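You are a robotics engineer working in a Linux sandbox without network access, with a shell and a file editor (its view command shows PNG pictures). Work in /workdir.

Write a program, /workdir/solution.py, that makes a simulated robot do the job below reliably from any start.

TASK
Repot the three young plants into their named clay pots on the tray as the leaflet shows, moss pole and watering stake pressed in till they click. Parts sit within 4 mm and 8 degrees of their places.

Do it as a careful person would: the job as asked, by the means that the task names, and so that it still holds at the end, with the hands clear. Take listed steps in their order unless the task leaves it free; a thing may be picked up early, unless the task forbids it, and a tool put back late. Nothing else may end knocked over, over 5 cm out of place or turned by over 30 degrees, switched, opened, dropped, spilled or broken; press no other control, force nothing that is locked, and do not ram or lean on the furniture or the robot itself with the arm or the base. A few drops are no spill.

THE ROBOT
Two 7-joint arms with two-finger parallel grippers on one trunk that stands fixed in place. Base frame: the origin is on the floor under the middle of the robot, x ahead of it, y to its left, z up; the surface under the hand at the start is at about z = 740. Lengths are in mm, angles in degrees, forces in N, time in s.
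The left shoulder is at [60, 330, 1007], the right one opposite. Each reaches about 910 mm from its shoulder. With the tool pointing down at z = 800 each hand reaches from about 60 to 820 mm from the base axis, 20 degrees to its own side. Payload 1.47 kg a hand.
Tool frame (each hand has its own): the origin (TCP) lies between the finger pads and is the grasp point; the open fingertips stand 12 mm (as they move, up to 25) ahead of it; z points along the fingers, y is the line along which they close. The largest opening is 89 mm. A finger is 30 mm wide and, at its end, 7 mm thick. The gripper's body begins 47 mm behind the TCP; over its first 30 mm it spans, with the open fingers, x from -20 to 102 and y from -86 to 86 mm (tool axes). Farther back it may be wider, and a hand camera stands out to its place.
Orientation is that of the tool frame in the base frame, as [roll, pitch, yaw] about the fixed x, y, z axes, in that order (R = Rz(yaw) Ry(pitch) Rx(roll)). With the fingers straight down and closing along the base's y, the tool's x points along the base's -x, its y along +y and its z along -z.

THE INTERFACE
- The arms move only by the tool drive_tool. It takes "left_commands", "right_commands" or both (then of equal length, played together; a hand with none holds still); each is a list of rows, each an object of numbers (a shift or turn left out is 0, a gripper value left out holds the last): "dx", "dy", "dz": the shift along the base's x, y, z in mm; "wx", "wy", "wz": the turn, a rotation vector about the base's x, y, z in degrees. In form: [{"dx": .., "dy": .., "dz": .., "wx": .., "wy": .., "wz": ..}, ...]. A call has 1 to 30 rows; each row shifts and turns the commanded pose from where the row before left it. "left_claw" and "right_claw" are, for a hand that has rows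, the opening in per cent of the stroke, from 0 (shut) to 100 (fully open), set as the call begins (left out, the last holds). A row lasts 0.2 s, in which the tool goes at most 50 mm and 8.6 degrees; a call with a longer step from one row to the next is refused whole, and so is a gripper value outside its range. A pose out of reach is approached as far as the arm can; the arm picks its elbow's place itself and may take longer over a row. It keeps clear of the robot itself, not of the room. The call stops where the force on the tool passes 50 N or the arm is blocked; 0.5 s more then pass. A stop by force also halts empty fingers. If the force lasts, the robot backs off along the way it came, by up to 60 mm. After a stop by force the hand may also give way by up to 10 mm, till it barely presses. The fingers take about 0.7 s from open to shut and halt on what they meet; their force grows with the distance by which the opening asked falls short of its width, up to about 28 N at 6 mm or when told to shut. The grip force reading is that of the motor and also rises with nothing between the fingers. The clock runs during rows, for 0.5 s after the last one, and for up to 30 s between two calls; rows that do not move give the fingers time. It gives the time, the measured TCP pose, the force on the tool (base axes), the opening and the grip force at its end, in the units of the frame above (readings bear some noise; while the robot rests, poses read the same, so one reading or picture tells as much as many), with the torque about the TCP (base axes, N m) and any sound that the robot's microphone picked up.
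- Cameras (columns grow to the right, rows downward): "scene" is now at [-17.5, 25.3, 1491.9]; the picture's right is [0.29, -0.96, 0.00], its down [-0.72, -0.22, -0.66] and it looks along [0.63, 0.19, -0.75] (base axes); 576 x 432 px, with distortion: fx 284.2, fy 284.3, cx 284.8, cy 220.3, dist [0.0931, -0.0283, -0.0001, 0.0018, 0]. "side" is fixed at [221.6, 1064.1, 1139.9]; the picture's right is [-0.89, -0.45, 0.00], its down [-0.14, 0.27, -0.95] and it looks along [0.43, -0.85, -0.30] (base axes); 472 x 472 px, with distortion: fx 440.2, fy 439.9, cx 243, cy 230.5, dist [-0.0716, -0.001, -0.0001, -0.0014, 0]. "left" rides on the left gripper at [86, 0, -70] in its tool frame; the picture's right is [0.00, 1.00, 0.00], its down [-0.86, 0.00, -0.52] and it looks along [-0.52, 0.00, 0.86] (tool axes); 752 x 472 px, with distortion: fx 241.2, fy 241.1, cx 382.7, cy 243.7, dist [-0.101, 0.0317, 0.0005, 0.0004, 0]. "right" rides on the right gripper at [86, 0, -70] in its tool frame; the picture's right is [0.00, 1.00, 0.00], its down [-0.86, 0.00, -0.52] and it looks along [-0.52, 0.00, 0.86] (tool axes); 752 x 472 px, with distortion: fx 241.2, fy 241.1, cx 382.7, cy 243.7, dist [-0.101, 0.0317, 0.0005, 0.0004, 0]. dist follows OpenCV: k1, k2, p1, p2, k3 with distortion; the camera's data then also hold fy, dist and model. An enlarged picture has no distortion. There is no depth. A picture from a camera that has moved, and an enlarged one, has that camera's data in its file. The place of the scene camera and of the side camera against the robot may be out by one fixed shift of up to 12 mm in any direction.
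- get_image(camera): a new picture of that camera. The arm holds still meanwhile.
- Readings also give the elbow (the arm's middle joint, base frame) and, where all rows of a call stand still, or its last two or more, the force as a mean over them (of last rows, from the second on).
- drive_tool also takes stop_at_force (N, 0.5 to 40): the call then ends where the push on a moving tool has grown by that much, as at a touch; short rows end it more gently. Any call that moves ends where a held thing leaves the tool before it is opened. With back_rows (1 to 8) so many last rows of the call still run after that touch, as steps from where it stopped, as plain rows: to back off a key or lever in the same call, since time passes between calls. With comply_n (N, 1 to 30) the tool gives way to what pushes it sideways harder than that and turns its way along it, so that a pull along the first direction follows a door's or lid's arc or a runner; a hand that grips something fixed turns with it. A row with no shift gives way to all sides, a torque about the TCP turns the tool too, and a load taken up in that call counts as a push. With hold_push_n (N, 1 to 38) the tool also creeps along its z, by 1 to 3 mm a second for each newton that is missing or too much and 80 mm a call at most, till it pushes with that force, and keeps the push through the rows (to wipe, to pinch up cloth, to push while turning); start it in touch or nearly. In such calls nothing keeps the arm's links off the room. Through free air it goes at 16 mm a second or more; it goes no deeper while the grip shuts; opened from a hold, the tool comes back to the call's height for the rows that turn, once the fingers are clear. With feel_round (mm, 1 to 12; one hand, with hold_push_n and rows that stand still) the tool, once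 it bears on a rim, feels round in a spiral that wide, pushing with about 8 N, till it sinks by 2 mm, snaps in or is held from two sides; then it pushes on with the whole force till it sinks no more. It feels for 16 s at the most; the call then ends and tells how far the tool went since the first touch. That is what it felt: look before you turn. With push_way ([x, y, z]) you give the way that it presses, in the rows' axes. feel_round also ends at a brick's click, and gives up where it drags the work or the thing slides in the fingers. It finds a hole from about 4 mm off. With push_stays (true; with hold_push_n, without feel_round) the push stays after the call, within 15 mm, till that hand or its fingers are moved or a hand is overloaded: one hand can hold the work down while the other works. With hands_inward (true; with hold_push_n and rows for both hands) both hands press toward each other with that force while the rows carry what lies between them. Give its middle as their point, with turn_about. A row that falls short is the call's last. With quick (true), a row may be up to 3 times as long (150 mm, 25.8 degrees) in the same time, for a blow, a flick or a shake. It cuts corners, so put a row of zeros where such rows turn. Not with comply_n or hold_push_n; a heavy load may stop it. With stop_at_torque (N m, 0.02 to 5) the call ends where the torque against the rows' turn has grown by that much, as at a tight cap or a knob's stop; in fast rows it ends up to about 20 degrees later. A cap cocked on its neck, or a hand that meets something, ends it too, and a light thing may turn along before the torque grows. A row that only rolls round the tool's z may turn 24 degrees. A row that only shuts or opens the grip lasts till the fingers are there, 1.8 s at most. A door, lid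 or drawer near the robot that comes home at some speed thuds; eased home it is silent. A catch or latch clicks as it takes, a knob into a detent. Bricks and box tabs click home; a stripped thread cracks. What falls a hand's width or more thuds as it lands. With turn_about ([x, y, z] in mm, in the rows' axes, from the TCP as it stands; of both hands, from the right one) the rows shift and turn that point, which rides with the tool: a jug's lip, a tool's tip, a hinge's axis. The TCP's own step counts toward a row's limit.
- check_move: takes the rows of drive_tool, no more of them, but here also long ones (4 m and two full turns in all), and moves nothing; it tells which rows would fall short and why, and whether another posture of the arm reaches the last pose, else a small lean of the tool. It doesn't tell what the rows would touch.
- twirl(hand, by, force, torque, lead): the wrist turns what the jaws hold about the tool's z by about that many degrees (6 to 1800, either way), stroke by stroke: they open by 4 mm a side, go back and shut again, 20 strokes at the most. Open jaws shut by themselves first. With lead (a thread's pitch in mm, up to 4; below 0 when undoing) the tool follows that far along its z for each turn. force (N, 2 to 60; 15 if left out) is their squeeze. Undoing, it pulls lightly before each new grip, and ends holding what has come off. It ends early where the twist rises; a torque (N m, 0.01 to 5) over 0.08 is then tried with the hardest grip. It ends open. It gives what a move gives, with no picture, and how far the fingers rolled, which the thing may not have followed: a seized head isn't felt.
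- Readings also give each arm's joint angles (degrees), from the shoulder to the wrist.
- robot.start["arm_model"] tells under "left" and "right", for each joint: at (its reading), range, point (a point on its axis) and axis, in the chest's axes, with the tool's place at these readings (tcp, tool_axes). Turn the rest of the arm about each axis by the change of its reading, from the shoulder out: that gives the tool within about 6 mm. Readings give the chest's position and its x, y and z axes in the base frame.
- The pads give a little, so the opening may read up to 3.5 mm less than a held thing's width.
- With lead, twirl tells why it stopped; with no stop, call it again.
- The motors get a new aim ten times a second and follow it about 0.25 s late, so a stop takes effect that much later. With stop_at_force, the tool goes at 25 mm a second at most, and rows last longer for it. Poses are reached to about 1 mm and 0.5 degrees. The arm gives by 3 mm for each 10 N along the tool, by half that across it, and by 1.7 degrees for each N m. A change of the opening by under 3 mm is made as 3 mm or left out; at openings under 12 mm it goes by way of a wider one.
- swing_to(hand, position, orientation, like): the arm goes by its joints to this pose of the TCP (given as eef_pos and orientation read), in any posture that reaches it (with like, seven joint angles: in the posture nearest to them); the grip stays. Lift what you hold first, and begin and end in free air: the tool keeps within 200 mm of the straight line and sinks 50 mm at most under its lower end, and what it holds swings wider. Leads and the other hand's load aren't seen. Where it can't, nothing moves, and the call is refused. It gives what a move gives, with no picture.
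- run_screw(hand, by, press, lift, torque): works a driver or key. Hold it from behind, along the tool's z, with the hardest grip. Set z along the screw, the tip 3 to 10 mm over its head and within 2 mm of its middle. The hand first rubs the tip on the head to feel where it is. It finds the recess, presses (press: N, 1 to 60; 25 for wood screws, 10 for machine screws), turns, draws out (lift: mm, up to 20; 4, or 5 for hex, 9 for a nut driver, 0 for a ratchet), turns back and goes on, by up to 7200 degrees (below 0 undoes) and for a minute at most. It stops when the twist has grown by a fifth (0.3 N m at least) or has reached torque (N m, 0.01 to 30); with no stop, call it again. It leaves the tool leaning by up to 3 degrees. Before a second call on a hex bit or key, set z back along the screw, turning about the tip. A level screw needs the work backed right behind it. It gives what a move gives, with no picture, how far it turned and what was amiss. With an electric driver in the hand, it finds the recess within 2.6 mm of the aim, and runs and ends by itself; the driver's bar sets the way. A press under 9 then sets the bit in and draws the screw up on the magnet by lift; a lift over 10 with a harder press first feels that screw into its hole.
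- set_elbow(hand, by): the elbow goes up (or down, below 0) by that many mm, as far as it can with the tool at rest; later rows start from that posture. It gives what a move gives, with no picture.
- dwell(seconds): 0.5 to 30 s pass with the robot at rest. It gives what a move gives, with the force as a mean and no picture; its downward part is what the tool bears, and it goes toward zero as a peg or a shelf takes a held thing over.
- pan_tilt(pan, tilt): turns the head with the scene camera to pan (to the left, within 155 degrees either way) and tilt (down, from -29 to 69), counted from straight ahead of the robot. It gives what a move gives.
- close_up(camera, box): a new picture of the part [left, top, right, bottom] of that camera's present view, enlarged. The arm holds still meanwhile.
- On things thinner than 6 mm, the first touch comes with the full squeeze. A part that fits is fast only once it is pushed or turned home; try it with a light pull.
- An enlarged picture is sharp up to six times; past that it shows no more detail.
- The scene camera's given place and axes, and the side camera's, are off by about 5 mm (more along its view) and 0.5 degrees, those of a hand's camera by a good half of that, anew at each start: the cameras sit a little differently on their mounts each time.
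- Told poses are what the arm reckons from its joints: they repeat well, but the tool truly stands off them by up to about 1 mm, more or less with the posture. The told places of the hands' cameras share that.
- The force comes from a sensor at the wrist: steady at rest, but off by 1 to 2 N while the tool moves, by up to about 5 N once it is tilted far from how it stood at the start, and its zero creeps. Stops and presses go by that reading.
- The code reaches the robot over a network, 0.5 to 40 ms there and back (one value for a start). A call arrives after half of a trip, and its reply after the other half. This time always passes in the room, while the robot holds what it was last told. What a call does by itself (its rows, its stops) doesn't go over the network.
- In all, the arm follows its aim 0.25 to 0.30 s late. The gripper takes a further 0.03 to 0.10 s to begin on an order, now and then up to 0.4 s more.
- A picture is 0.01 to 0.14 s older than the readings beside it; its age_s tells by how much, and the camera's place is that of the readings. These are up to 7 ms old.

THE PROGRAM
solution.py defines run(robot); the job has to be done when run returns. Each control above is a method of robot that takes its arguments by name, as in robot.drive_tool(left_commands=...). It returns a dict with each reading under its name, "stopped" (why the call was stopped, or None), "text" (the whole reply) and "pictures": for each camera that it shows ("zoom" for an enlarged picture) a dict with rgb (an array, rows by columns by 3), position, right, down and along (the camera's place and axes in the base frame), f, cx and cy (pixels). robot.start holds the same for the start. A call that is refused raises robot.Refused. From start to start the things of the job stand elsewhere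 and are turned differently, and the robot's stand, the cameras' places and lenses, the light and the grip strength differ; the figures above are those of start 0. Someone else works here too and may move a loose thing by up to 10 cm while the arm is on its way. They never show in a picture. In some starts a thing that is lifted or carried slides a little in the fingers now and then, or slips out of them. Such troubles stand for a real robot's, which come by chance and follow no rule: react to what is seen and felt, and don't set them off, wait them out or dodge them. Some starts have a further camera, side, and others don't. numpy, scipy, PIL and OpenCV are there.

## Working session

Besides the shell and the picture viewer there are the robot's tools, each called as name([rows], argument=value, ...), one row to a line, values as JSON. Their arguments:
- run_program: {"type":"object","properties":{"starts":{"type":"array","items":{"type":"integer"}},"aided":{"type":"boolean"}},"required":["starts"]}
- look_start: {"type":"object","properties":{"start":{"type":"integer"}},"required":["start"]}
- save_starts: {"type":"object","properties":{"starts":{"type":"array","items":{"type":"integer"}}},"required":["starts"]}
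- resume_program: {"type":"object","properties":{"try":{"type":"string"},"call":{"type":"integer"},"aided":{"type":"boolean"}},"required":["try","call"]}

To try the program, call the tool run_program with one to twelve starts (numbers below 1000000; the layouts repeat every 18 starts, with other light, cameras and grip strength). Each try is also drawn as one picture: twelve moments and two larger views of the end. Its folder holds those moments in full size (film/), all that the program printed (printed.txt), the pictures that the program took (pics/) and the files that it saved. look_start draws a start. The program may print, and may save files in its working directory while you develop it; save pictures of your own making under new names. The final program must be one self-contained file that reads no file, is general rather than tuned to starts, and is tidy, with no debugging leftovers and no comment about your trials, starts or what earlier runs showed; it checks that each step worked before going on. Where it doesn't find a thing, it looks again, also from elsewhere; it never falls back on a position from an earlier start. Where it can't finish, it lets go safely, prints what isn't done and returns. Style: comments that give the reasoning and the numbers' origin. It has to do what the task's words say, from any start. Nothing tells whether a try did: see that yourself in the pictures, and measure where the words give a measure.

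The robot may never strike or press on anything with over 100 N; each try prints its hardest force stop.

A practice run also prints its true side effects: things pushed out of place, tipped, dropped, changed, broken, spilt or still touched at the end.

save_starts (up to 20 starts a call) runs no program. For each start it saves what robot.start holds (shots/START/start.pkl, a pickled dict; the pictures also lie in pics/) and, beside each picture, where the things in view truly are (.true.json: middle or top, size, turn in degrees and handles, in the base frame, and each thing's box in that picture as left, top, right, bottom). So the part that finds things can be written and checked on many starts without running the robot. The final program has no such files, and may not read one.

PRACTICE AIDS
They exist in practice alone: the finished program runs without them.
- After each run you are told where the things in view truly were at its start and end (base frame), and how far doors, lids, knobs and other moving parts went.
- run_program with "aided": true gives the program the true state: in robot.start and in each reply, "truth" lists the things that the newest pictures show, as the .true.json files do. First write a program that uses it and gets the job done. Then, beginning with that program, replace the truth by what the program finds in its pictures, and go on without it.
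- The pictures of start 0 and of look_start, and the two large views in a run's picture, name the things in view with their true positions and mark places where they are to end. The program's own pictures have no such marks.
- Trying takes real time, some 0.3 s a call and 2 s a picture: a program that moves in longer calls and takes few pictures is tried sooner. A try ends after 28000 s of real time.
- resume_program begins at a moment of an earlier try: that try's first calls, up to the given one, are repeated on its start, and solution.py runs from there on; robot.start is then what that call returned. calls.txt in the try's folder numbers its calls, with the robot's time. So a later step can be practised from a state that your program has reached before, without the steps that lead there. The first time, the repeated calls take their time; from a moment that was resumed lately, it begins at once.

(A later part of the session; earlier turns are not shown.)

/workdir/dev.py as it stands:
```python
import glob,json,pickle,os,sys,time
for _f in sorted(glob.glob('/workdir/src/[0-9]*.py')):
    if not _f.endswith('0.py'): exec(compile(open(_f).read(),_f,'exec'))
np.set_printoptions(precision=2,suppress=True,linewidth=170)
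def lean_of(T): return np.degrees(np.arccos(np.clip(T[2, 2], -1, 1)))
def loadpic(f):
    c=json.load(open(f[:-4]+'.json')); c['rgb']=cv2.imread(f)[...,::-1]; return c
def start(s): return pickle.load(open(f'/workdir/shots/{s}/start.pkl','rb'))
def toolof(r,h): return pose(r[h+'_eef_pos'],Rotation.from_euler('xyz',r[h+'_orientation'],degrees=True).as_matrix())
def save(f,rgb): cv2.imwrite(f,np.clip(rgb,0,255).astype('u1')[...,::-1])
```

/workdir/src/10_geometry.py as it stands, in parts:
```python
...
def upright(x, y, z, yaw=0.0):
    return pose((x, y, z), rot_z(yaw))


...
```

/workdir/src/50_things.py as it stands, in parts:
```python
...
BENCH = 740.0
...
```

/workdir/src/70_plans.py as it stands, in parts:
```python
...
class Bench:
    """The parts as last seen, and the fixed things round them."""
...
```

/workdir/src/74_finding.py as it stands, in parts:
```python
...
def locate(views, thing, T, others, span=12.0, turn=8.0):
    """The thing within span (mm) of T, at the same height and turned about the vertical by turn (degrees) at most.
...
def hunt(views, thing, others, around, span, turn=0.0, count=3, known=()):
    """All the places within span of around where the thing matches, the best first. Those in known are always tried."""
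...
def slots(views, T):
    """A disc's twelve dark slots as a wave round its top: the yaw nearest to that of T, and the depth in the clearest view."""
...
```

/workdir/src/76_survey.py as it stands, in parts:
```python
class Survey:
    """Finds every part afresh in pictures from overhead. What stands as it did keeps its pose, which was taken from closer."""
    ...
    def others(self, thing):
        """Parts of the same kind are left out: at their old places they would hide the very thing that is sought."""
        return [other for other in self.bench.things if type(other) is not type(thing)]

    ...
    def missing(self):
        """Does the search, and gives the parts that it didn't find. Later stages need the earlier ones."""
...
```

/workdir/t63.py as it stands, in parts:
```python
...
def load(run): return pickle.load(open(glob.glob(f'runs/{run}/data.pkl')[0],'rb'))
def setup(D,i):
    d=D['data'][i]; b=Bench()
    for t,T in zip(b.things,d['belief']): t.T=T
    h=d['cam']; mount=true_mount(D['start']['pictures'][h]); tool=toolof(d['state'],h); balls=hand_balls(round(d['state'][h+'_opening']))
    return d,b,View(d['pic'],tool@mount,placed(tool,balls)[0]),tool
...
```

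```bash
cd /workdir && cat log_tail.py t63.py t65.py; cut -c1-200 runs/040_start44/log.txt | tail -40
```

```text
import pickle, time, traceback
def lean_of(T): return np.degrees(np.arccos(np.clip(T[2, 2], -1, 1)))
LOG=[]; CALLS=[]; OUT=open('log.txt','w')
def say(*a): print(*a,file=OUT,flush=True)
NAMES=['tray','pack','block','terracotta w','cream w','slate w','disc','disc','disc','monstera','money','ear','pole','stake']
class Spy:
    def __init__(s,r): s.r=r; s.start=r.start; s.Refused=r.Refused; s.truth=r.start.get('truth'); s.job=None
    def __getattr__(s,n):
        def f(**k):
            r=getattr(s.r,n)(**k); s.truth=r.get('truth'); j=s.job
            CALLS.append(dict(name=n,args={a:b for a,b in k.items() if 'commands' not in a},hand=[a[0] for a in k if 'commands' in a],**{a:b for a,b in r.items() if a not in('pictures','truth')}))
            if n in('get_image','close_up'):
                LOG.append(dict(tag=TAG[0],cam=k['camera'],call=len(CALLS),thing=j.move and j.bench.things.index(j.move.thing),pic=list(r['pictures'].values())[0],truth=r.get('truth') or [],state={a:b for a,b in j.state.items() if a not in('pictures','truth')},belief=[t.T for t in j.bench.things],load=[(h.load and j.bench.things.index(h.load),h.hold,h.gape) for h in j.hands]))
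            h=[l for l in r['text'].split('\n') if l.startswith('heard')]
            if h: say('   HEARD',h,len(CALLS))
            if r.get('stopped') and 'as was asked' not in r['stopped']: say('   STOP',len(CALLS),r['stopped'][:150])
            return r
        return f
TAG=['']
def true_pose(thing):
    j=SPY.job; k=j.bench.things.index(thing)
    c=[t for t in SPY.truth or [] if k<14 and NAMES[k] in t['name'] and 'cedar' not in t['name']]
    if not c or thing.T is None: return ''
    t=min(c,key=lambda t:norm(np.array(t['centre'][:2])-thing.at[:2]))
    T=upright(*t['centre'][:2],t['foot_top_z'][0],t['yaw'])@pose((0,9.2*isinstance(thing,Plant),0))
    per=360/len(thing.turns) if k>2 else 180
    return 'err %s y%d%s'%((thing.at-T[:3,3]).round().astype(int),round(wrap(yaw_of(thing.T)-t['yaw'],per)) if k<12 else 0,' TILT %s'%t['tilt'] if t['tilt']>1 else '')
def wrapm(cls,name,before=None,after=None):
    g=getattr(cls,name); static=isinstance(cls.__dict__[name],staticmethod)
    def f(*a,**k):
        c=before(*a,**k) if before else None
        r=g(*a,**k)
        if after: after(r,c,*a,**k)
        return r
    setattr(cls,name,staticmethod(f) if static else f)
def tag(t): return lambda *a,**k:TAG.__setitem__(0,t)
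def head(): return 'c%d t%d'%(len(CALLS),SPY.job.state['t'])
def pk(j,m):
    g=m.grip; say('---',m.thing.name,m.hand.name,'az %d tilt %d %s'%(bearing(g[:3,2]),180-lean_of(g),'t' if g[2,0]>0 else ''),'final' if m.final else 'STOPOVER %s'%m.target[:2,3],head())
wrapm(Job,'grasp',pk)
wrapm(Job,'straighten',lambda j,p:say('### straighten',p.name,round(j.bench.skew(p),1),true_pose(p)),lambda r,c,j,p:say('### after',round(j.bench.skew(p),1)))
wrapm(Job,'pick',None,lambda r,c,j,m:say('  lifted',head(),'op',m.hand.opening,'gf',m.hand.reading('grasp_force')))
wrapm(Eyes,'find',lambda e,h,t,s:TAG.__setitem__(0,{15:'entry',6:'grasp',10:'out'}[s]))
wrapm(Eyes,'watch',lambda e,h,o:(TAG.__setitem__(0,'near'),h.hold)[1],lambda r,c,e,h,o:say('    load m %.2f'%LAST[0].match,('SLID %s %s'%((h.hold-c)[:3,3].round(1),turn_between(c,h.hold).round(1))) if h.hold is not c else '',true_pose(h.load)))
_track=track
def track(v,t,h):
    f=_track(v,t,h); LAST[:]=[f,h]; return f
LAST=[]
wrapm(Eyes,'has_slid',tag('lift'),lambda r,c,e,h,t:say('    lift p%d'%(len(LOG)-1),'SLID!' if r else '','m %.2f/%d'%(LAST[0].match,LAST[0].count),(LAST[0].T-LAST[1])[:3,3].round(1),turn_between(LAST[1],LAST[0].T).round(0)))
wrapm(Eyes,'check',lambda e,v,t,*a:t.T,lambda r,c,e,v,t,*a:say('   ',TAG[0],'p%d'%(len(LOG)-1),t.name[:12],'ev',r,'moved',(t.T-c)[:2,3].round(1),'y%.0f'%wrap(yaw_of(t.T)-yaw_of(c)),true_pose(t)))
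wrapm(Eyes,'survey',lambda e:(TAG.__setitem__(0,'over'),say('=== survey',head())),lambda r,c,e:say('  ',head(),'open',[e.bench.things.index(t) for t in e.job.open_parts()],'skew',[round(float(e.bench.skew(p)),1) for p in e.bench.plants],[true_pose(p) for p in e.bench.plants],[t.at[:2].round().astype(int).tolist() for t in e.bench.things]))
wrapm(Eyes,'read_labels',lambda e:(TAG.__setitem__(0,'label'),[p.T for p in e.bench.pots],len(e.unread))[1:],lambda r,c,e:c[1] and say('=== labels',head(),[round(wrap(yaw_of(p.T)-yaw_of(T),180)) for p,T in zip(e.bench.pots,c[0])],[round(wrap(yaw_of(p.T)-yaw_of(e.bench.tray.T),180)) for p in e.bench.pots],'unread',len(e.unread)))
def fl(r,c,h,goal,force,step=5.):
    if r or step<=3: say('    feel',force,'stop' if r else 'free','short',(h.tool-goal)[:3,3].round(1),'F',h.reading('contact_force'),'c%d'%len(CALLS))
wrapm(Hand,'feel',None,fl)
_ti=Trouble.__init__
def ti(s,*a): _ti(s,*a); say('!!! TROUBLE',*a,head())
Trouble.__init__=ti
_ji=Job.__init__
def ji(s,r): SPY.job=s; _ji(s,r)
Job.__init__=ji
_run=run
def run(robot):
    global SPY
    SPY=Spy(robot)
    try: _run(SPY)
    except Exception: traceback.print_exc(file=OUT); print(traceback.format_exc()[-400:])
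    say('END',head(),'cpu',round(time.process_time()))
    pickle.dump(dict(start=robot.start,data=LOG,calls=CALLS),open('data.pkl','wb')); OUT.close()
from dev import *
def load(run): return pickle.load(open(glob.glob(f'runs/{run}/data.pkl')[0],'rb'))
def setup(D,i):
    d=D['data'][i]; b=Bench()
    for t,T in zip(b.things,d['belief']): t.T=T
    h=d['cam']; mount=true_mount(D['start']['pictures'][h]); tool=toolof(d['state'],h); balls=hand_balls(round(d['state'][h+'_opening']))
    return d,b,View(d['pic'],tool@mount,placed(tool,balls)[0]),tool
def marks(view,outline,T):
    pixels,_,normal=edge_normals(view,T,outline); gap=np.clip(1.2/view.scale(T[:3,3]),1.5,3.0)
    ch=view.colours(pixels-gap*normal)-view.colours(pixels+gap*normal)
    return pixels,np.clip((contrast(ch,outline[:,9:])-.04)/.1,0,1)
if __name__=='__main__':
    ims=[]
    for a in sys.argv[1:]:
        run,i=a.split(':'); D=load(run); d,b,view,tool=setup(D,int(i)); t=b.things[d['thing']]
        T=t.T; ld=d['load'][d['cam']=='right']
        if d['tag']=='lift': T=tool@ld[1]
        fix=locate([view],t,T,b.things,6,10); im=np.ascontiguousarray(d['pic']['rgb']).copy()
        print(a,'%.2f'%fix.match,fix.count,(fix.T-T)[:3,3].round(1),'plain %.2f'%match(sights_of([view],t,T,b.things),T))
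        (v,o),=sights_of([view],t,T,b.things); px,m=marks(v,o,T)
        for p,k in zip(px,m): cv2.circle(im,tuple(int(x) for x in p),2,(0,255,255) if k>.5 else (255,0,0),-1)
        ims.append(im)
    while len(ims)%2: ims.append(ims[0]*0)
    save('a.png',np.vstack([np.hstack(ims[k:k+2]) for k in range(0,len(ims),2)]))
from t63 import *
for f in sorted(glob.glob('runs/033*/data.pkl'))+sorted(glob.glob('runs/029*/data.pkl')):
    D=pickle.load(open(f,'rb')); data=D['data']; i=0
    while i<len(data):
        if data[i]['tag']=='over':
            j=i
            while j<len(data) and data[j]['tag']=='over' and j<i+3: j+=1
            if i and j-i==3:
                S=[setup(D,k) for k in range(i,j)]; views=[s[2] for s in S]; b=S[0][1]
                if all(t.T is not None for t in b.things):
                    sv=Survey(b,views); out=[]
                    for k,disc in enumerate(b.discs):
                        if norm(b.plants[k].at[:2]-b.pots[k].at[:2])<20: continue
                        fix=locate(views,disc,b.home(disc)[1],sv.others(disc),5)
                        tr=any('disc' in t['name'] and norm(np.array(t['centre'][:2])-b.pots[k].at[:2])<8 for s in S for t in s[0]['truth'])
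                        out.append('%s z%d m%.2f n%d s%.3f'%('IN ' if tr else 'out',disc.at[2],fix.match,fix.count,slots(views,fix.T)[1]))
                    if out: print(f.split('/')[1],i,' | '.join(out))
            i=j
        else: i+=1
    load m 0.82  err [ 1  1 -2] y0
    feel 4.0 stop short [0.8 0.  8.9] F [ 0.8 -0.6  0.7] c312
   HEARD ['heard: snap'] 313
    feel 18.0 stop short [ 0.  -0.3 24.5] F [1.4 0.1 1.2] c313
    out p84 moss pole ev 63 moved [0. 0.] y0 err [3 2 0] y0
--- watering stake left az -30 tilt 74  final c318 t597
    entry p85 watering sta ev 56 moved [0. 0.] y0 err [0 0 0] y0
    grasp p86 watering sta ev 63 moved [0. 0.] y0 err [0 0 0] y0
    lift p87  m 0.93/92 [1.6 1.5 2.5] [-0. -2.  1.]
  lifted c329 t614 op 27.5 gf 27.5
    near p88 elephant ear ev 185 moved [ 3.1 -4. ] y1 err [ 1 -1  0] y0
    load m 0.95 SLID [1.9 1.  0.4] [-0.2 -0.4  0.4] err [ 0  0 -2] y0
    near p89 elephant ear ev 197 moved [ 0.8 -1.2] y1 err [ 2 -2  0] y1
    load m 0.97 SLID [ 0.2 -0.  -0.9] [2.9 0.6 0.8] err [-1  0 -2] y0
    feel 4.0 stop short [ 0.5 -0.4 37.1] F [ 1.4 -1.  -1.3] c338
    near p90 elephant ear ev 197 moved [ 0.3 -0.2] y0 err [ 2 -2  0] y2
    load m 0.96  err [-1  0 -1] y0
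    feel 4.0 stop short [ 0.2 -0.6 36.7] F [ 0.7 -1.1 -0.3] c342
    near p91 elephant ear ev 189 moved [ 0.2 -0.6] y0 err [ 3 -3  0] y2
    load m 0.96  err [-1  0 -2] y0
    feel 4.0 stop short [-0.1 -0.8 39.1] F [ 0.9 -0.8  0.1] c346
    near p92 elephant ear ev 181 moved [0.2 0.3] y-1 err [ 2 -3  0] y2
    load m 0.97  err [-1  0 -2] y0
    feel 4.0 stop short [-0.4  0.6 36.7] F [ 0.3 -1.2 -0.7] c351
    near p93 elephant ear ev 187 moved [ 0.6 -0.7] y1 err [ 2 -3  0] y2
    load m 0.96  err [-1  1 -2] y0
    feel 4.0 stop short [-0.5  0.4  8.5] F [ 0.7 -1.   0.3] c356
   HEARD ['heard: snap'] 357
    feel 18.0 stop short [ 1.4  0.2 24.8] F [ 1.9 -0.9  0.4] c357
    out p94 watering sta ev 44 moved [0. 0.] y0 err [1 2 0] y0
=== survey c362 t658
   c373 t676 open [11] skew [-5.2, -0.0, 2.2] ['err [-3  0  0] y-1', 'err [ 0 -1  0] y0', 'err [ 2 -2  0] y3'] [[739, 152], [723, -234], [590, -60], [740, 283], [739, 149], [739, 17], [741, 283], [739
!!! TROUBLE no grip found for the elephant ear c373 t676
=== survey c373 t676
   c384 t706 open [11] skew [-6.3, -0.3, 2.2] ['err [-3  0  0] y-2', 'err [ 0 -1  0] y0', 'err [ 2 -2  0] y3'] [[739, 152], [723, -234], [590, -60], [740, 283], [739, 149], [739, 17], [741, 283], [739
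!!! TROUBLE no grip found for the elephant ear c384 t706
=== survey c384 t706
   c395 t736 open [11] skew [-5.5, -0.1, 2.2] ['err [-3  0  0] y-2', 'err [ 0 -1  0] y0', 'err [ 2 -2  0] y3'] [[739, 152], [723, -234], [590, -60], [740, 283], [739, 149], [739, 17], [741, 283], [739
!!! TROUBLE no grip found for the elephant ear c395 t736
END c396 t751 cpu 176
```

```bash
cd /workdir && cat src/50_things.py | sed -n 1,354p | cut -c1-150
```

```text
# ---------------------------------------------------------------- the parts
# Sizes are measured on close pictures. Each part's frame stands at the middle of its foot.

BENCH = 740.0


def lathe(profile, centre=(0, 0), spacing=4.0):
    """Surface points of a profile [(radius, z), ...] turned about the vertical."""
    steps = [np.linspace(a, b, int(norm(np.subtract(a, b)) / spacing) + 2)[:-1] for a, b in zip(profile, profile[1:])]
    return np.vstack([ring(r, z, int(2 * np.pi * r / spacing) + 1, centre) for r, z in np.vstack(steps + [profile[-1:]])])


def sheet(corner, edge_a, edge_b, spacing=5.0):
    a, b = (np.linspace(0, 1, int(norm(edge) / spacing) + 2) for edge in (edge_a, edge_b))
    return (np.array(corner, float) + a[:, None, None] * np.array(edge_a) + b[None, :, None] * np.array(edge_b)).reshape(-1, 3)


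def walls(length, width, height, spacing=5.0):
    corners = np.array([(1, 1, 0), (-1, 1, 0), (-1, -1, 0), (1, -1, 0), (1, 1, 0)]) * (length / 2, width / 2, 0)
    return np.vstack([sheet(a, b - a, height * UP, spacing) for a, b in zip(corners, corners[1:])])


def slab(centre, length, width, height):
    top = sheet((-length / 2, -width / 2, height), (length, 0, 0), (0, width, 0), 14)
    return np.vstack([walls(length, width, height, 14), top]) + (*centre, BENCH)


def stalk(joints, radius=2.6):
    line = np.vstack([np.linspace(a, b, int(norm(np.subtract(a, b)) / 3) + 2) for a, b in zip(joints, joints[1:])])
    return (line[:, None] + ring(radius, 0, 6)).reshape(-1, 3)


def leaf(base, tip, blade):
    """The two halves of a leaf's border, from its stalk to its tip. The blade gives one half in hundredths of the rib:
    along it, across it and out of its plane."""
    rib = np.subtract(tip, base)
    side = unit(np.cross(UP, rib))
    return [base + np.array(blade) / 100 @ np.array([rib, way * norm(rib) * side, np.cross(rib, side)]) for way in (1, -1)]


def leaf_surface(half):
    border = np.vstack([np.linspace(a, b, 3, endpoint=False) for a, b in zip(half, half[1:])])
    rib = half[-1] - half[0]
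    feet = half[0] + np.clip((border - half[0]) @ rib / (rib @ rib) - 0.1, 0, 1)[:, None] * rib
    return np.linspace(feet, border, 7).reshape(-1, 3)


def leaf_edges(half):
    runs = np.diff(half, axis=0)
    outward = np.cross(unit(runs), unit(np.cross(half[:-1] - half[0], runs).sum(0)))
    return np.vstack([np.c_[half[:-1] + share * runs, unit(runs), outward, np.tile(GREEN, (len(runs), 1))]
                      for share in (0.12, 0.37, 0.63, 0.88)])


def first_hit(eye, points, triangles):
    """Where the ray from the eye to each point first meets a triangle, in parts of its length; inf where it meets none."""
    corners = triangles - eye
    weights = np.einsum("tij,nj->nti", np.linalg.pinv(corners.transpose(0, 2, 1)), points - eye)
    return np.where((weights > 0).all(-1), 1 / np.maximum(weights.sum(-1), 1e-9), np.inf).min(1)


def as_balls(points, radius=2.0, grain=11.0):
    _, first = np.unique(np.round(points / grain), axis=0, return_index=True)
    return np.c_[points[first], np.full(len(first), radius)]


class Thing:
    """A part on the bench; T is its pose as last seen. A part that is carried also has: slack, how much wider
    than the grip the fingers stand on the way in and out; lifts, the rise that frees it on the bench and in
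    a holder; turns, the yaws that look alike; guarded, the height over its place from which it is aimed; entry, the
    height at which it is past all that it could land on; drop, how far it has to fall. sure is the match from which
    it counts as seen, swivel how many degrees it may well turn in the fingers, noise how many millimetres its place
    there is seen amiss, and sunk how much of it a holder hides."""

    turns, round = (0.0,), False
    drop, guarded, entry, sure, swivel, noise, sunk = 0.0, 16.0, 5.5, 0.5, 0.2, 2.5, 0.0
    screens = np.zeros((0, 4))

    def __init__(self, name, cloud):
        self.name, self.cloud, self.balls = name, cloud, as_balls(cloud)
        self.T, self.table = None, None

    @property
    def at(self):
        return self.T[:3, 3]

    def points(self):
        return apply(self.T, self.cloud)

    def outline(self, eye):
        """The edges that a camera at eye (in the part's frame) should see."""
        return np.vstack(self.edges(eye))

    def lift_at(self, T):
        """The straight rise that frees the part where it stands, at T."""
        return self.lifts[int(T[2, 3] > BENCH + 7)]

    def grip_table(self):
        """The tool's poses on the part, the width between the fingers, and how much each grip is disliked."""
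        if self.table is None:
            self.table = [np.array(column, float) for column in zip(*self.grips())]
        return self.table

    def shun(self, k):
        """After trouble with a grip, another is tried first."""
        self.grip_table()[2][k] += 8


class Tray(Thing):
    """Its x runs to the right along the rings, as in the leaflet."""

    PITCH, FLOOR = 135.0, 4.0

    def __init__(self):
        rings = [lathe([(38, 4), (40, 12), (45, 12)], (k * self.PITCH, 0)) for k in (-1, 0, 1)]
        super().__init__("tray", np.vstack([walls(410, 125, 20), *rings]))

    def edges(self, eye):
        rim, foot = box_edges(411.5, 126.5, 19, TEAL, 20), box_edges(405, 120, 2, TEAL, 20)
        return [rim[~facing(eye, rim, 0.15)], foot[facing(eye, foot, 0.15)],
                *(circle_edge(radius, 12, way * LIGHT, 24, (k * self.PITCH, 0))
                  for radius, way in ((45, 1), (40, -1)) for k in (-1, 0, 1))]

    def ring(self, k):
        return self.T @ pose((k * self.PITCH, 0, self.FLOOR))

    @staticmethod
    def bears(T, point):
        """Whether the point is over the floor of a tray at T."""
        return bool(np.all(np.abs(apply(inverse(T), point)[:2]) < (200, 60)))


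class Pack(Thing):
    """Its x runs from the elephant ear's cup to the monstera's."""

    PITCH, FLOOR = 115.0, 8.0

    def __init__(self):
        cups = [lathe([(35, 4), (44, 68), (47.5, 71), (47, 75), (44, 75)], (k * self.PITCH, 0)) for k in (-1, 0, 1)]
        super().__init__("nursery pack", np.vstack([walls(322, 85, 4), *cups]))
        self.screens = np.array([(k * self.PITCH, 0, z, 41 + z / 10) for k in (-1, 0, 1) for z in (20, 45)])

    def edges(self, eye):
        rims = np.vstack([circle_edge(48, 74, -LIGHT, 32, (k * self.PITCH, 0)) for k in (-1, 0, 1)])
        plate = box_edges(322, 85, 2, -LIGHT)
        return [rims[~facing(eye, rims, 0.13)], plate[facing(eye, plate, -0.15)]]

    def cup(self, k):
        return self.T @ pose((k * self.PITCH, 0, self.FLOOR))


class Block(Thing):
    """Its x runs from the stake's hole to the pole's."""

    def __init__(self):
        top = sheet((-52, -20, 38), np.array([104, 0, 0]), np.array([0, 40, 0]))
        super().__init__("cane block", np.vstack([walls(116, 60, 5), walls(104, 40, 38), top]))

    def edges(self, eye):
        top, base = box_edges(104, 44, 38, WARM, spacing=5), box_edges(116, 60, 3, WARM, spacing=5)
        return [top[~facing(eye, top, -0.2)], base[facing(eye, base, -0.2)]]

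    def hole(self, k):
        return self.T @ pose((30 * k, 0, 6))


class Leaflet(Thing):
    """An A3 card that leans back on a stand; only its place matters. Its x runs to the right along its lower edge."""

    SLOPE = np.array([0.0, 134.0, 265.0])

    def __init__(self):
        super().__init__("leaflet", np.vstack([sheet((-212, 0, 0), (424, 0, 0), edge, 8) for edge in (self.SLOPE, (0, 193, 0))]))

    def edges(self, eye):
        sides = [line_edge((way * 210, 3, 6), (way * 210, 0, 0) + 0.4 * self.SLOPE, (way, 0, 0), LIGHT) for way in (1, -1)]
        return [line_edge((-205, 0, 1), (205, 0, 1), (0, -1, 0), LIGHT, 40), *sides]


class Pot(Thing):
    """Too wide for the jaws, so it is pinched by its rim. Its two labels face its y and -y;
    their lettering reaches that many degrees to either side."""

    FLOOR, HEIGHT = 5.0, 101.0
    round = True
    slack, lifts, turns = (22, 16), (35.0, 35.0), (0.0, 180.0)

    def __init__(self, name, lettering):
        self.lettering = lettering
        super().__init__(name, lathe([(0, 8), (31, 8), (48.7, 100), (53, 101), (54.5, 98), (54, 82), (49, 81), (35.7, 0)]))

    def edges(self, eye):
        outer, foot = circle_edge(54.6, 99.4, ANY, 72), circle_edge(35.7, 0, ANY)
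        return [outer[~facing(eye, outer, 0.1)], circle_edge(49, 100.6, -LIGHT, 72), foot[facing(eye, foot, 0.3)],
                flank_edges(eye, (37.3, 8), (45.3, 57), ANY)]

    def grips(self):
        """The pads lie along the wall, which leans by 10 degrees; about their normal the hand may tilt freely."""
        for azimuth in range(0, 360, 15):
            for tilt in (0, 15, -15, 30, -30, 45, -45):
                for roll in (0, 180):
                    axes = rot((1, 0, 0), -10) @ tool_axes(0, tilt, roll)
                    yield upright(0, 0, 0, azimuth) @ pose((0, 50.3, 95), axes), 10, (tilt / 40) ** 2


class Disc(Thing):
    THICK = 8.0
    drop, entry, round = 28.0, 10.0, True
    slack, lifts, turns = (20, 7), (35.0, 90.0), np.arange(0.0, 360, 30)

    def __init__(self, name):
        super().__init__(name, lathe([(28, 0), (28, 8), (6, 8), (6, 28), (4, 31), (0, 31)], spacing=3.0))

    def edges(self, eye):
        top, foot = circle_edge(28, self.THICK, LIGHT), circle_edge(28, 2, LIGHT)
        return [top[~facing(eye, top)], foot[facing(eye, top)]]

    def grips(self):
        """The fingertips take the top 16 mm of the peg, or as much as leaves their corner 4 mm over the disc. As they reach
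        only 52 mm into a pot, the disc has to fall the last bit."""
        for azimuth in range(0, 360, 30):
            for tilt in (0, 8, 16, 24, 40, 55, 65):
                for roll in (0, 180):
                    axes, beyond = tool_axes(azimuth, tilt, roll), tilt / 5.5
                    height = max(15, self.THICK + 4 - beyond * axes[2, 2] + 15 * abs(axes[2, 0]))
                    yield pose((0, 0, height), axes) @ pose((0, 0, beyond - tip_reach(12))), 12, (tilt / 30) ** 2


class Plant(Thing):
    """A root ball with a stout stub to hold it by; the leaves lean toward its -y."""

    SOCKET, SEAT = (0.0, 22.0), 40.0
    # Toppled, it lies on the flank of its root ball, which flares by 9.2 degrees from a radius of 30 mm.
    FALLEN = pose((0, 0, 29.6), rot((0, 1, 0), 80.8))
    guarded, entry, sure, swivel, noise = 36.0, 16.0, 0.42, 3.0, 4.6
    slack, lifts = (22, 30), (40.0, 105.0)

    def __init__(self, name, stub, top, girths, blade, shoots, holds):
        self.stub, self.top, self.girths, self.holds = stub, top, girths, holds
        self.joints = [np.array(joints, float) for joints, _ in shoots]
        halves = [half for joints, tip in shoots for half in leaf(joints[-1], tip, blade)]
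        self.borders = np.vstack([leaf_edges(half) for half in halves])
        self.leaves = np.vstack([leaf_surface(half) for half in halves])
        self.facets = np.array([(0.9 * half[0] + 0.1 * half[-1], a, b) for half in halves for a, b in zip(half, half[1:])])
        self.stalks = np.vstack([stalk(joints) for joints in self.joints])
        self.ball = lathe([(0, 0), (30, 0), (41, 68), (36, 74), (0, 76)])
        self.screens = as_balls(lathe([(5, 80), (5, top)], stub), 5.0, 7.0)
        super().__init__(name, np.vstack([self.ball, lathe([(8.5, 72), (8.5, top), (0, top)], stub), self.leaves, self.stalks]))

    def edges(self, eye):
        soil, foot = circle_edge(41.3, 70.5, WARM, 64), circle_edge(29, 0, WARM, 24)
        bark = WARM if self.stub[1] > 0 else GREEN
        edges = [soil[facing(eye, soil, 0.16) == (eye[2] < 70)], foot[facing(eye, foot, 0.2) == (eye[2] > 0)],
                 flank_edges(eye, (30.2, 6), (39.2, 62), WARM),
                 flank_edges(eye, (self.girths[0], 84), (self.girths[0], self.top - 12), bark, 12, self.stub)]
        # A leaf that is seen edge-on shows its curl rather than its border.
        slant = np.sum(np.cross(self.borders[:, 3:6], self.borders[:, 6:9]) * unit(eye - self.borders[:, :3]), 1)
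        edges.append(self.borders[np.abs(slant) > 0.25])
        if self.stub[1] < 0 and eye[2] > 90:
            edges += [circle_edge(radius, 76, way * LIGHT, 24, self.SOCKET) for radius, way in ((11, 1), (7.7, -1))]
        for joints in self.joints:
            for a, b in zip(joints, joints[1:]):
                side = self.girths[1] * unit(np.cross(b - a, eye - a))
                edges += [line_edge(a + d, b + d, unit(d), GREEN, int(norm(b - a) / 6) + 2)[1:] for d in (side, -side)]
        return edges

    def outline(self, eye):
        """Leaves hide what is behind them, and green doesn't show against them."""
        edges = super().outline(eye)
        hit = first_hit(eye, edges[:, :3] + 2.5 * edges[:, 6:9], self.facets)
        return edges[hit > np.where((edges[:, 9:] == GREEN).all(1), 100, 1)]

    def grips(self):
        """The jaws are centred on all that comes between them, stalks included. The last grips, round the root ball,
        only serve to stand a fallen plant up."""
        core = np.vstack([self.stalks, lathe([(8.5, 72), (8.5, self.top)], self.stub, 1.5)])
        for azimuths, tilt, roll, height, beyond, aside, lean, dislike in self.holds:
            for azimuth in azimuths:
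                axes = rot(heading(azimuth), lean * np.sign(heading(azimuth)[0])) @ tool_axes(azimuth, tilt, roll)
                tool = pose((*self.stub, height), axes) @ pose((aside, 0, beyond - 24))
                x, y, z = apply(inverse(tool), core).T
                y = y[(np.abs(x) < 15) & (np.abs(z + 3) < 27)]
                yield tool @ pose((0, (y.min() + y.max()) / 2, 0)), round(np.ptp(y)), dislike
        for azimuth in range(0, 360, 15):
            yield pose((0, 0, 36), tool_axes(azimuth, 70, 180)) @ pose((0, 0, -8)), 77, np.inf


class Cane(Thing):
    """The moss pole or the watering stake: a peg of 32 mm under a body that is held near its top."""

    PEG = 32.0
    guarded, entry, swivel, noise, sunk = 44.0, 22.0, 2.5, 2.0, 30.0
    slack, turns, round = (26, 14), np.arange(0.0, 360, 15), True

    def __init__(self, name, body, lift):
        super().__init__(name, lathe([(0, 0), (5, 4), (5, self.PEG), *body, (0, body[-1][1])], spacing=3.0))
        self.body, (self.radius, self.length) = body, body[-1]
        self.lifts = (50.0, lift)

    def edges(self, eye):
        """Seen from the side, only the lower end tells how far off the cane is and how it leans."""
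        top = circle_edge(self.radius + 0.2, self.length, WARM if eye[2] > self.length + 30 else ANY, 32)
        edges = [top[facing(eye, top) == (eye[2] < self.length)],
                 *(flank_edges(eye, a, b, WARM, int((b[1] - a[1]) / 5)) for a, b in zip(self.body, self.body[1:]))]
        if norm(eye[:2]) > 80:
            shoulder = circle_edge(*self.body[0], ANY, 48)
            edges += [shoulder[facing(eye, shoulder, 0.1)],
                      flank_edges(eye, (1, -3.5), (4.6, 7.5), ANY, 7), flank_edges(eye, (4.6, 9), (4.6, 22), ANY, 4)]
        return edges + [circle_edge(10.5, self.length, -LIGHT, 32)] * bool(self.length < 150 < eye[2])

    def grips(self):
        """The camera should be well to the side, from where it sees the peg."""
        for azimuth in range(0, 360, 15):
            for tilt in (0, 15, 30, 45, 60, 75):
                for roll in (0, 180):
                    tool = pose((0, 0, self.length - 14), tool_axes(azimuth, tilt, roll)) @ pose((0, 0, -5))
                    yield tool, round(2 * self.radius), (tilt / 60) ** 2 + 3 * (norm((tool @ MOUNT)[:2, 3]) < 90)


def make_plants():
    """Each plant: its stub's place and top, the radii of stub and stalks, the leaf's blade, the shoots and the holds.
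    A shoot is its stalk's bends and its leaf's tip, triangulated from pictures. A hold is a way for the fingers between
    the stalks: azimuths, tilt, roll, height, how far the tips pass the stub, shift aside, lean, and dislike."""
    return [Plant("monstera", (0, -8), 133, (8.1, 1.8),
                  [(-4, 1, 5), (-20, 7, 2), (-29, 21, 2), (-21, 36, 4), (-8, 43, 3), (11, 46, 1), (36, 45, 4),
                   (65, 32, 2), (100, 0, 0)],
                  [([(-3.5, -13.5, 86), (-10.5, -16, 97), (-16, -19, 110), (-19.5, -22.6, 130), (-22.3, -27, 166)],
                    (-40, -42.5, 126)),
                   ([(3.5, -13.5, 86), (10.5, -16, 97), (16, -19, 110), (19.5, -22.6, 130), (22.3, -27, 175.5)],
                    (40, -42.5, 135.5)),
                   ([(0, -14, 86), (0, -19, 110), (0, -24, 140), (0, -30.2, 211.4)], (0, -58.2, 162.8))],
                  [((2,), 84, 180, 105, 14, 0, 4.5, 2), ((178,), 80, 180, 106, 14, 0, 4.5, 2),
                   ((44,), 85, 180, 110, 11, 0, 7, 0.5), ((130,), 84, 180, 111, 11, 0, 7, 0), ((-43,), 60, 180, 105, 12, 0, 5, 0),
                   ((43,), 75, 180, 101, 10, 0, 7, 0.5), ((-90,), 45, 180, 114, -0.5, 0, 0, 0)]),
            Plant("money tree", (0, 8), 146, (8.8, 1.55),
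                  [(-3, 1, 7), (-21, 28, 1), (-16, 52, -9), (3, 72, -18), (15, 58, -7), (19, 46, 2), (38, 57, -1), (62, 59, -6),
                   (58, 37, 3), (48, 18, 10), (72, 12, 6), (100, 0, 0)],
                  [([(0, 1.5, 129), (-6, -2.6, 135), (-13.5, -9, 148), (-21.5, -18.5, 179.5)], (-44, -46.8, 170.5)),
                   ([(0, 1.5, 129), (6, -2.6, 135), (13, -8, 148), (21.5, -18.5, 189.5)], (44, -46.8, 181)),
                   ([(0, 1.5, 129), (0, -6, 148), (0, -14.5, 175), (0, -26, 212.5)], (0, -62.4, 204))],
                  [(range(-180, 1, 15), 60, 180, 106, 14, 0, 0, 0), (range(-180, 180, 15), 75, 180, 105, 12, 0, 0, 0),
                   (range(-135, -44, 15), 40, 0, 104, 12, 0, 0, 1), (range(-180, 180, 15), 85, 180, 107, 12, 0, 0, 0.5)]),
            Plant("elephant ear", (0, -12), 124, (9.7, 2.8),
                  [(-6, 2, 0), (-19, 4, 2), (-30, 12, 1), (-35, 23, 1), (-25, 38, 1), (-13, 45, 0), (8, 48, 0), (32, 47, 1),
                   (59, 35, 0), (100, 0, 0)],
                  [([(-1, -21, 82), (-4, -23.6, 110), (-6.4, -28, 140), (-8.3, -34.5, 185), (-10.7, -39.5, 229.8)],
                    (-18.1, -57.8, 168.2)),
                   ([(1, -22, 82), (8, -24.5, 110), (13.3, -27.5, 140), (18.1, -34.8, 184.5)], (29, -48.6, 135.3))],
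                  [((-81,), 30, 0, 102, 13, 0, 0, 0.5), ((-81,), 45, 0, 104, 11, 0, 0, 0),
                   ((-81,), 60, 180, 105, 11, 0, 0, 0), ((-81,), 75, 180, 106, 10, 0, 0, 0),
                   ((-22,), 72, 180, 108, 13, 0, 4.5, 0.5), ((-3,), 77, 180, 108, 15, 0, 4.5, 0.5),
                   ((99,), 85, 180, 104, 13, 0, 0, 12)])]
```

```bash
cd /workdir && grep -n -A22 -e '--- elephant' runs/040_start44/log.txt | cut -c1-180 | head -50; grep '^   c' runs/040_start44/log.txt | cut -c1-400 | tail -3; cat dev.py
```

```text
65:--- elephant ear left az -20 tilt 72 t STOPOVER [ 490. -180.] c148 t273
66-    entry p44 elephant ear ev 240 moved [-2.6 -0.8] y-1 err [-1  1  0] y-1
67-    grasp p45 elephant ear ev 222 moved [ 0.4 -0.2] y0 err [-1  0  0] y-1
68-    lift p46  m 0.76/196 [-1.3 -0.1  1. ] [ 1.  0. -0.]
69-  lifted c159 t292 op 24.8 gf 27.9
70-    load m 0.78  err [-1 -1  0] y-1
71-    feel 4.0 stop short [ 0.1 -0.1  9.6] F [ 0.4 -1.8 -0.9] c165
72-    out p48 elephant ear ev 265 moved [ 0.  -0.2] y-0 err [-1  0  0] y-1
73:--- elephant ear left az -81 tilt 30  final c168 t306
74-    entry p49 elephant ear ev 225 moved [0.7 2. ] y1 err [0 2 0] y0
75-    grasp p50 elephant ear ev 173 moved [-0.7  0.4] y-0 err [-1  2  0] y-1
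76-    lift p51  m 0.71/170 [-1.8  0.9  3.6] [-1.  0. -0.]
77-  lifted c180 t327 op 19.2 gf 28.0
78-    near p52 slate pot ev 94 moved [-0.7  2.6] y-0 err [-1  2  0] y1
79-    load m 0.66  err [-1  4  1] y0
80-    near p53 slate pot ev 82 moved [-0.1 -0.3] y-0 err [-1  2  0] y1
81-    load m 0.73  err [-1  3  0] y0
82-    feel 4.0 stop short [ 0.3 -0.3  9.1] F [ 0.2 -0.9 -0.4] c190
83-    out p54 elephant ear ev 197 moved [-0.3  0.9] y-0 err [-2  3  0] y-1
84---- money tree left az 0 tilt 59 t final c193 t349
85-    entry p55 money tree ev 262 moved [-1.9 -1. ] y-0 err [0 1 0] y0
86-    grasp p56 money tree ev 158 moved [ 0.3 -0.4] y-0 err [0 0 0] y-1
87-    lift p57  m 0.61/162 [-0.1 -1.5  0.8] [0. 0. 1.]
88-  lifted c204 t367 op 18.9 gf 27.7
89-    near p58 cream pot ev 0 moved [0. 0.] y0 err [0 0 0] y1
90-    near p58 tray ev 0 moved [0. 0.] y0 err [1 0 0] y0
91-    load m 0.56  err [ 0 -1  1] y0
92-    near p59 cream pot ev 40 moved [-0.5 -0.4] y-0 err [ 0 -1  0] y1
93-    load m 0.53  err [ 0 -1  0] y0
94-    feel 4.0 stop short [ 0.5 -0.   9.5] F [-0.1 -1.4 -0.7] c212
95-    out p60 money tree ev 251 moved [0.  0.2] y0 err [ 0 -1  0] y0
   c373 t676 open [11] skew [-5.2, -0.0, 2.2] ['err [-3  0  0] y-1', 'err [ 0 -1  0] y0', 'err [ 2 -2  0] y3'] [[739, 152], [723, -234], [590, -60], [740, 283], [739, 149], [739, 17], [741, 283], [739, 150], [740, 14], [738, 281], [739, 149], [744, 10], [760, 279], [736, 35], [835, 273]]
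   c384 t706 open [11] skew [-6.3, -0.3, 2.2] ['err [-3  0  0] y-2', 'err [ 0 -1  0] y0', 'err [ 2 -2  0] y3'] [[739, 152], [723, -234], [590, -60], [740, 283], [739, 149], [739, 17], [741, 283], [739, 150], [740, 14], [738, 281], [739, 149], [744, 10], [760, 279], [736, 35], [835, 273]]
   c395 t736 open [11] skew [-5.5, -0.1, 2.2] ['err [-3  0  0] y-2', 'err [ 0 -1  0] y0', 'err [ 2 -2  0] y3'] [[739, 152], [723, -234], [590, -60], [740, 283], [739, 149], [739, 17], [741, 283], [739, 150], [740, 14], [738, 281], [739, 149], [744, 10], [760, 279], [736, 35], [835, 273]]
import glob,json,pickle,os,sys,time
for _f in sorted(glob.glob('/workdir/src/[0-9]*.py')):
    if not _f.endswith('0.py'): exec(compile(open(_f).read(),_f,'exec'))
np.set_printoptions(precision=2,suppress=True,linewidth=170)
def lean_of(T): return np.degrees(np.arccos(np.clip(T[2, 2], -1, 1)))
def loadpic(f):
    c=json.load(open(f[:-4]+'.json')); c['rgb']=cv2.imread(f)[...,::-1]; return c
def start(s): return pickle.load(open(f'/workdir/shots/{s}/start.pkl','rb'))
def toolof(r,h): return pose(r[h+'_eef_pos'],Rotation.from_euler('xyz',r[h+'_orientation'],degrees=True).as_matrix())
def save(f,rgb): cv2.imwrite(f,np.clip(rgb,0,255).astype('u1')[...,::-1])
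```

```bash
cd /workdir && cat src/70_plans.py | sed -n 1,110p | cut -c1-150; python3 - <<'E'
import pickle
D=pickle.load(open('runs/040_start44/data.pkl','rb'))
for i in (54,88,93,len(D['data'])-2):
    d=D['data'][i]
    print(i,d['tag'],[(t['name'][:14],t['centre'],t['yaw'],t['tilt']) for t in d['truth'] if 'ear' in t['name'] or 'slate' in t['name'] or 'stake' in t['name']])
    print('  belief pot',d['belief'][5][:3,3].round(1),'ear',d['belief'][11][:3,3].round(1))
E
```

```text
# ---------------------------------------------------------------- choosing a grip

class Bench:
    """The parts as last seen, and the fixed things round them."""

    def __init__(self):
        self.tray, self.pack, self.block, self.leaflet = Tray(), Pack(), Block(), Leaflet()
        self.pots = [Pot("terracotta pot", 25), Pot("cream pot", 29), Pot("slate pot", 33)]
        self.discs = [Disc(f"drain disc for the {pot.name}") for pot in self.pots]
        self.plants = make_plants()
        self.canes = [Cane("moss pole", [(12.3, 35), (12.3, 222)], 205.0),
                      Cane("watering stake", [(8, 32), (8, 76), (14, 94), (14, 124)], 70.0)]
        self.things = [self.tray, self.pack, self.block, *self.pots, *self.discs, *self.plants, *self.canes, self.leaflet]
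        # The robot's columns and mast with the margin that it keeps, the fence, and the neighbours' kits.
        self.fixed = [lathe([(90, 740), (90, 1090), (0, 1090)], (60, y), 14) for y in (330, -330)] + [
            lathe([(70, 740), (70, 1550)], (-60, 0), 14), sheet((945, -900, BENCH), (0, 1800, 0), (0, 0, 700), 15),
            sheet((835, -370, BENCH), (0, -400, 0), (110, 0, 270), 12), slab((665, -425), 330, 230, 25),
            slab((665, -690), 330, 300, 150), slab((620, 940), 440, 300, 150)]

    def space(self, without=(), extra=()):
        parts = [thing.points() for thing in self.things if thing.T is not None and thing not in without]
        return Space(self.fixed + parts + list(extra), BENCH)

    def home(self, thing):
        """The part that takes the thing, and the thing's pose in it, as the leaflet shows."""
        if thing in self.pots:
            return self.tray, self.tray.ring(self.pots.index(thing) - 1)
        if thing in self.canes:
            plant = self.plants[2 * self.canes.index(thing)]
            return plant, plant.T @ pose((*Plant.SOCKET, Plant.SEAT))
        pot = self.pots[(self.discs + self.plants).index(thing) % 3]
        height = Pot.FLOOR + Disc.THICK * (thing in self.plants)
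        return pot, upright(*pot.at + height * UP, yaw_of(self.tray.T) + 110 * (thing is self.plants[2]))

    def is_home(self, thing, distance=8.0, angle=12.0):
        """A disc's or cane's yaw is set as it is put in, and not judged afterward."""
        if any(part.T is None for part in (thing, self.tray, *self.pots, *(self.plants if thing in self.canes else ()))):
            return False
        return norm(thing.at - self.home(thing)[1][:3, 3]) < distance and (len(thing.turns) > 2 or abs(self.skew(thing)) <= angle)

    def skew(self, thing):
        return wrap(yaw_of(thing.T) - yaw_of(self.home(thing)[1]), 360 / len(thing.turns))

    def cane_in(self, plant):
        return next((cane for cane in self.canes if self.is_home(cane) and self.home(cane)[0] is plant), None)


class Move:
    """One part carried by one hand: the tool's pose in the part's frame, where the part is taken and set down,
    and the ways (in the tool's frame) by which the open hand comes and leaves. A final move takes it home."""

    def __init__(self, hand, thing, k, source, target, way_in, way_out):
        self.hand, self.thing, self.k, self.source, self.target = hand, thing, k, source, target
        self.grip, self.width, _ = (column[k] for column in thing.grip_table())
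        self.gape, self.release = np.minimum(self.width + np.array(thing.slack), Hand.STROKE)
        self.way_in, self.way_out, self.descent, self.final = way_in, way_out, None, True
        self.pick = (hand, k, source.tobytes())

    def pick_poses(self):
        grasp = self.source @ self.grip
        return [grasp @ pose(self.way_in), grasp, shifted(grasp, self.thing.lift_at(self.source) * UP)]

    def put_poses(self):
        seat = self.target @ self.grip
        return [shifted(seat, self.thing.lift_at(self.target) * UP), seat, seat @ pose(self.way_out)]


class Planner:
    WAY, LEAST_GAP, FAIR = 70.0, 2.0, 14.0

    def __init__(self, bench, thing):
        self.bench, self.thing = bench, thing
        self.grips, self.widths, self.dislike = thing.grip_table()
        self.usual = np.flatnonzero(np.isfinite(self.dislike))
        self.others, self.own = bench.space(without=[thing]), Space([thing.cloud], -1000)
        # What has been worked out already, and the picks that no way leads down to.
        self.known, self.cut_off = {}, set()
        # Free spots on the bench, for all but a cane, which can't stand by itself.
        grid = np.array([(x, y, BENCH) for x in (420, 490, 560, 630, 700) for y in range(-250, 620, 70)])
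        columns = np.array([[(x, y, BENCH + z, 60) for z in (30, 130, 230)] for x, y, _ in grid])
        self.spots = [upright(*spot, yaw) for spot in grid[self.others.gaps(columns, floor=False) > 20]
                      for yaw in range(0, 360, 30 if thing.round else 20) if not isinstance(thing, Cane)]

    def spots_nearby(self):
        spots = [upright(*T[:3, 3], yaw_of(self.thing.T)) for T in self.spots if yaw_of(T) == 0]
        return sorted(spots, key=lambda T: norm(T[:3, 3] - self.thing.at))[:5]

    def sweep(self, space, tool, shift, balls):
        """The least gap along a straight move: roughly first, then, as leaves are thin, every 5 mm."""
        for spacing in (24, 5):
            tools = np.tile(tool, (int(norm(shift) / spacing) + 2, 1, 1))
            tools[:, :3, 3] += np.linspace(np.zeros(3), shift, len(tools))
            gap = space.gaps(placed(tools, balls)).min()
            if not self.LEAST_GAP <= gap < 18:
                break
        return gap

    def access(self, k, T, leaving):
        """With the part at T: the least gap round the hand at grip k, on its best way to it, and that way."""
        grip, gape = self.grips[k], min(self.widths[k] + self.thing.slack[leaving], Hand.STROKE)
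        key = (np.round(T @ grip, 2) + 0.0).tobytes(), gape
            opened, shut = hand_balls(gape), hand_balls(self.widths[k])
            gap, best = self.others.gaps(placed(T @ grip, opened))[0], (-1.0, None)
            if gap >= self.LEAST_GAP:
                gap = min(gap, self.sweep(self.others, T @ grip, self.thing.lift_at(T) * UP, shut))
            if gap >= self.LEAST_GAP:
                for way in self.WAY * unit(np.array([-grip[:3, 2], UP - grip[:3, 2], -grip[:3, 2] * (1, 1, 0.01), UP])):
54 out [('slate windowsi', [740.0, 15.0, 794.0], -90.0, 0), ('young elephant', [744.0, 5.0, 881.0], 21.0, 0), ('watering stake', [562.0, -72.0, 808.0], -67.0, 0)]
  belief pot [738.8  16.6 744. ] ear [739.4  15.7 757. ]
88 near [('slate windowsi', [740.0, 15.0, 794.0], -90.0, 0), ('young elephant', [744.0, 5.0, 881.0], 21.0, 0), ('watering stake', [731.0, 38.0, 929.0], -54.0, 0)]
  belief pot [738.8  16.6 744. ] ear [739.1  16.7 757. ]
93 near [('slate windowsi', [740.0, 15.0, 794.0], -90.0, 0), ('young elephant', [745.0, 5.0, 881.0], 20.0, 0), ('watering stake', [739.0, 34.0, 906.0], -50.0, 1)]
  belief pot [738.8  16.6 744. ] ear [743.6  11.  757. ]
102 over [('slate windowsi', [740.0, 15.0, 794.0], -90.0, 0), ('young elephant', [745.0, 4.0, 881.0], 19.0, 0), ('watering stake', [735.0, 33.0, 859.0], -50.0, 0)]
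  belief pot [738.8  16.6 744. ] ear [744.3  10.3 757. ]
```

```bash
cd /workdir && cat > t66.py <<'E'
from t63 import *
D=load(sys.argv[1]); n=int(sys.argv[2])
S=[setup(D,k) for k in range(n)]; views=[s[2] for s in S]
b=Bench(); sv=Survey(b,views); t0=time.time()
print([t.name for t in sv.missing()],time.time()-t0)
tr={tuple(t['centre'][:2]) for s in S for t in s[0]['truth'] if 'disc' in t['name']}
print(tr)
disc=b.discs[0]; others=sv.others(disc)
for f in hunt(views,disc,others,sv.MIDDLE,sv.SPAN,0,6): print('hunt',f.T[:2,3],'%.2f'%f.match,f.count,'%.3f'%slots(views,f.T)[1])
for p in tr:
    f=locate(views,disc,upright(*p,BENCH),others,6)
    print('true',p,f.T[:2,3],'%.2f'%f.match,f.count,['%.3f'%slots([v],f.T)[1] for v in views])
save('a.png',np.vstack([np.hstack([S[0][0]['pic']['rgb'],S[1][0]['pic']['rgb']])]))
E
python3 t66.py 040_start46 3; python3 t66.py 040_start46 7
```

```text
['drain disc for the slate pot'] 11.480314016342163
{(611.0, 211.0), (378.0, 94.0), (491.0, 165.0)}
hunt [489.92 163.78] 0.98 144 0.023
hunt [610.22 210.57] 0.99 126 0.026
hunt [375.27  91.61] 1.00 96 0.015
hunt [836.29 223.16] 0.55 89 0.003
true (611.0, 211.0) [610.22 210.57] 0.99 126 ['0.026', '0.022', '0.006']
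true (378.0, 94.0) [375.26  91.65] 1.00 96 ['0.015', '0.015', '0.000']
true (491.0, 165.0) [489.96 163.78] 0.98 144 ['0.023', '0.021', '0.007']
['drain disc for the slate pot'] 30.22469210624695
{(611.0, 211.0), (378.0, 94.0), (491.0, 165.0)}
hunt [490.73 163.62] 0.99 303 0.021
hunt [610.74 210.24] 0.98 283 0.023
hunt [375.61  90.89] 0.89 283 0.015
hunt [718.79  90.04] 0.67 314 0.001
hunt [720.57 369.77] 0.54 325 0.001
hunt [836.75 222.87] 0.55 195 0.008
hunt [721.4  234.51] 0.51 326 0.001
true (611.0, 211.0) [610.76 210.25] 0.98 283 ['0.023', '0.016', '0.010', '0.022', '0.018', '0.007', '0.002']
true (378.0, 94.0) [375.58  90.93] 0.89 283 ['0.015', '0.010', '0.000', '0.012', '0.012', '0.004', '0.009']
true (491.0, 165.0) [490.86 163.64] 1.00 303 ['0.020', '0.015', '0.004', '0.011', '0.013', '0.008', '0.004']
```

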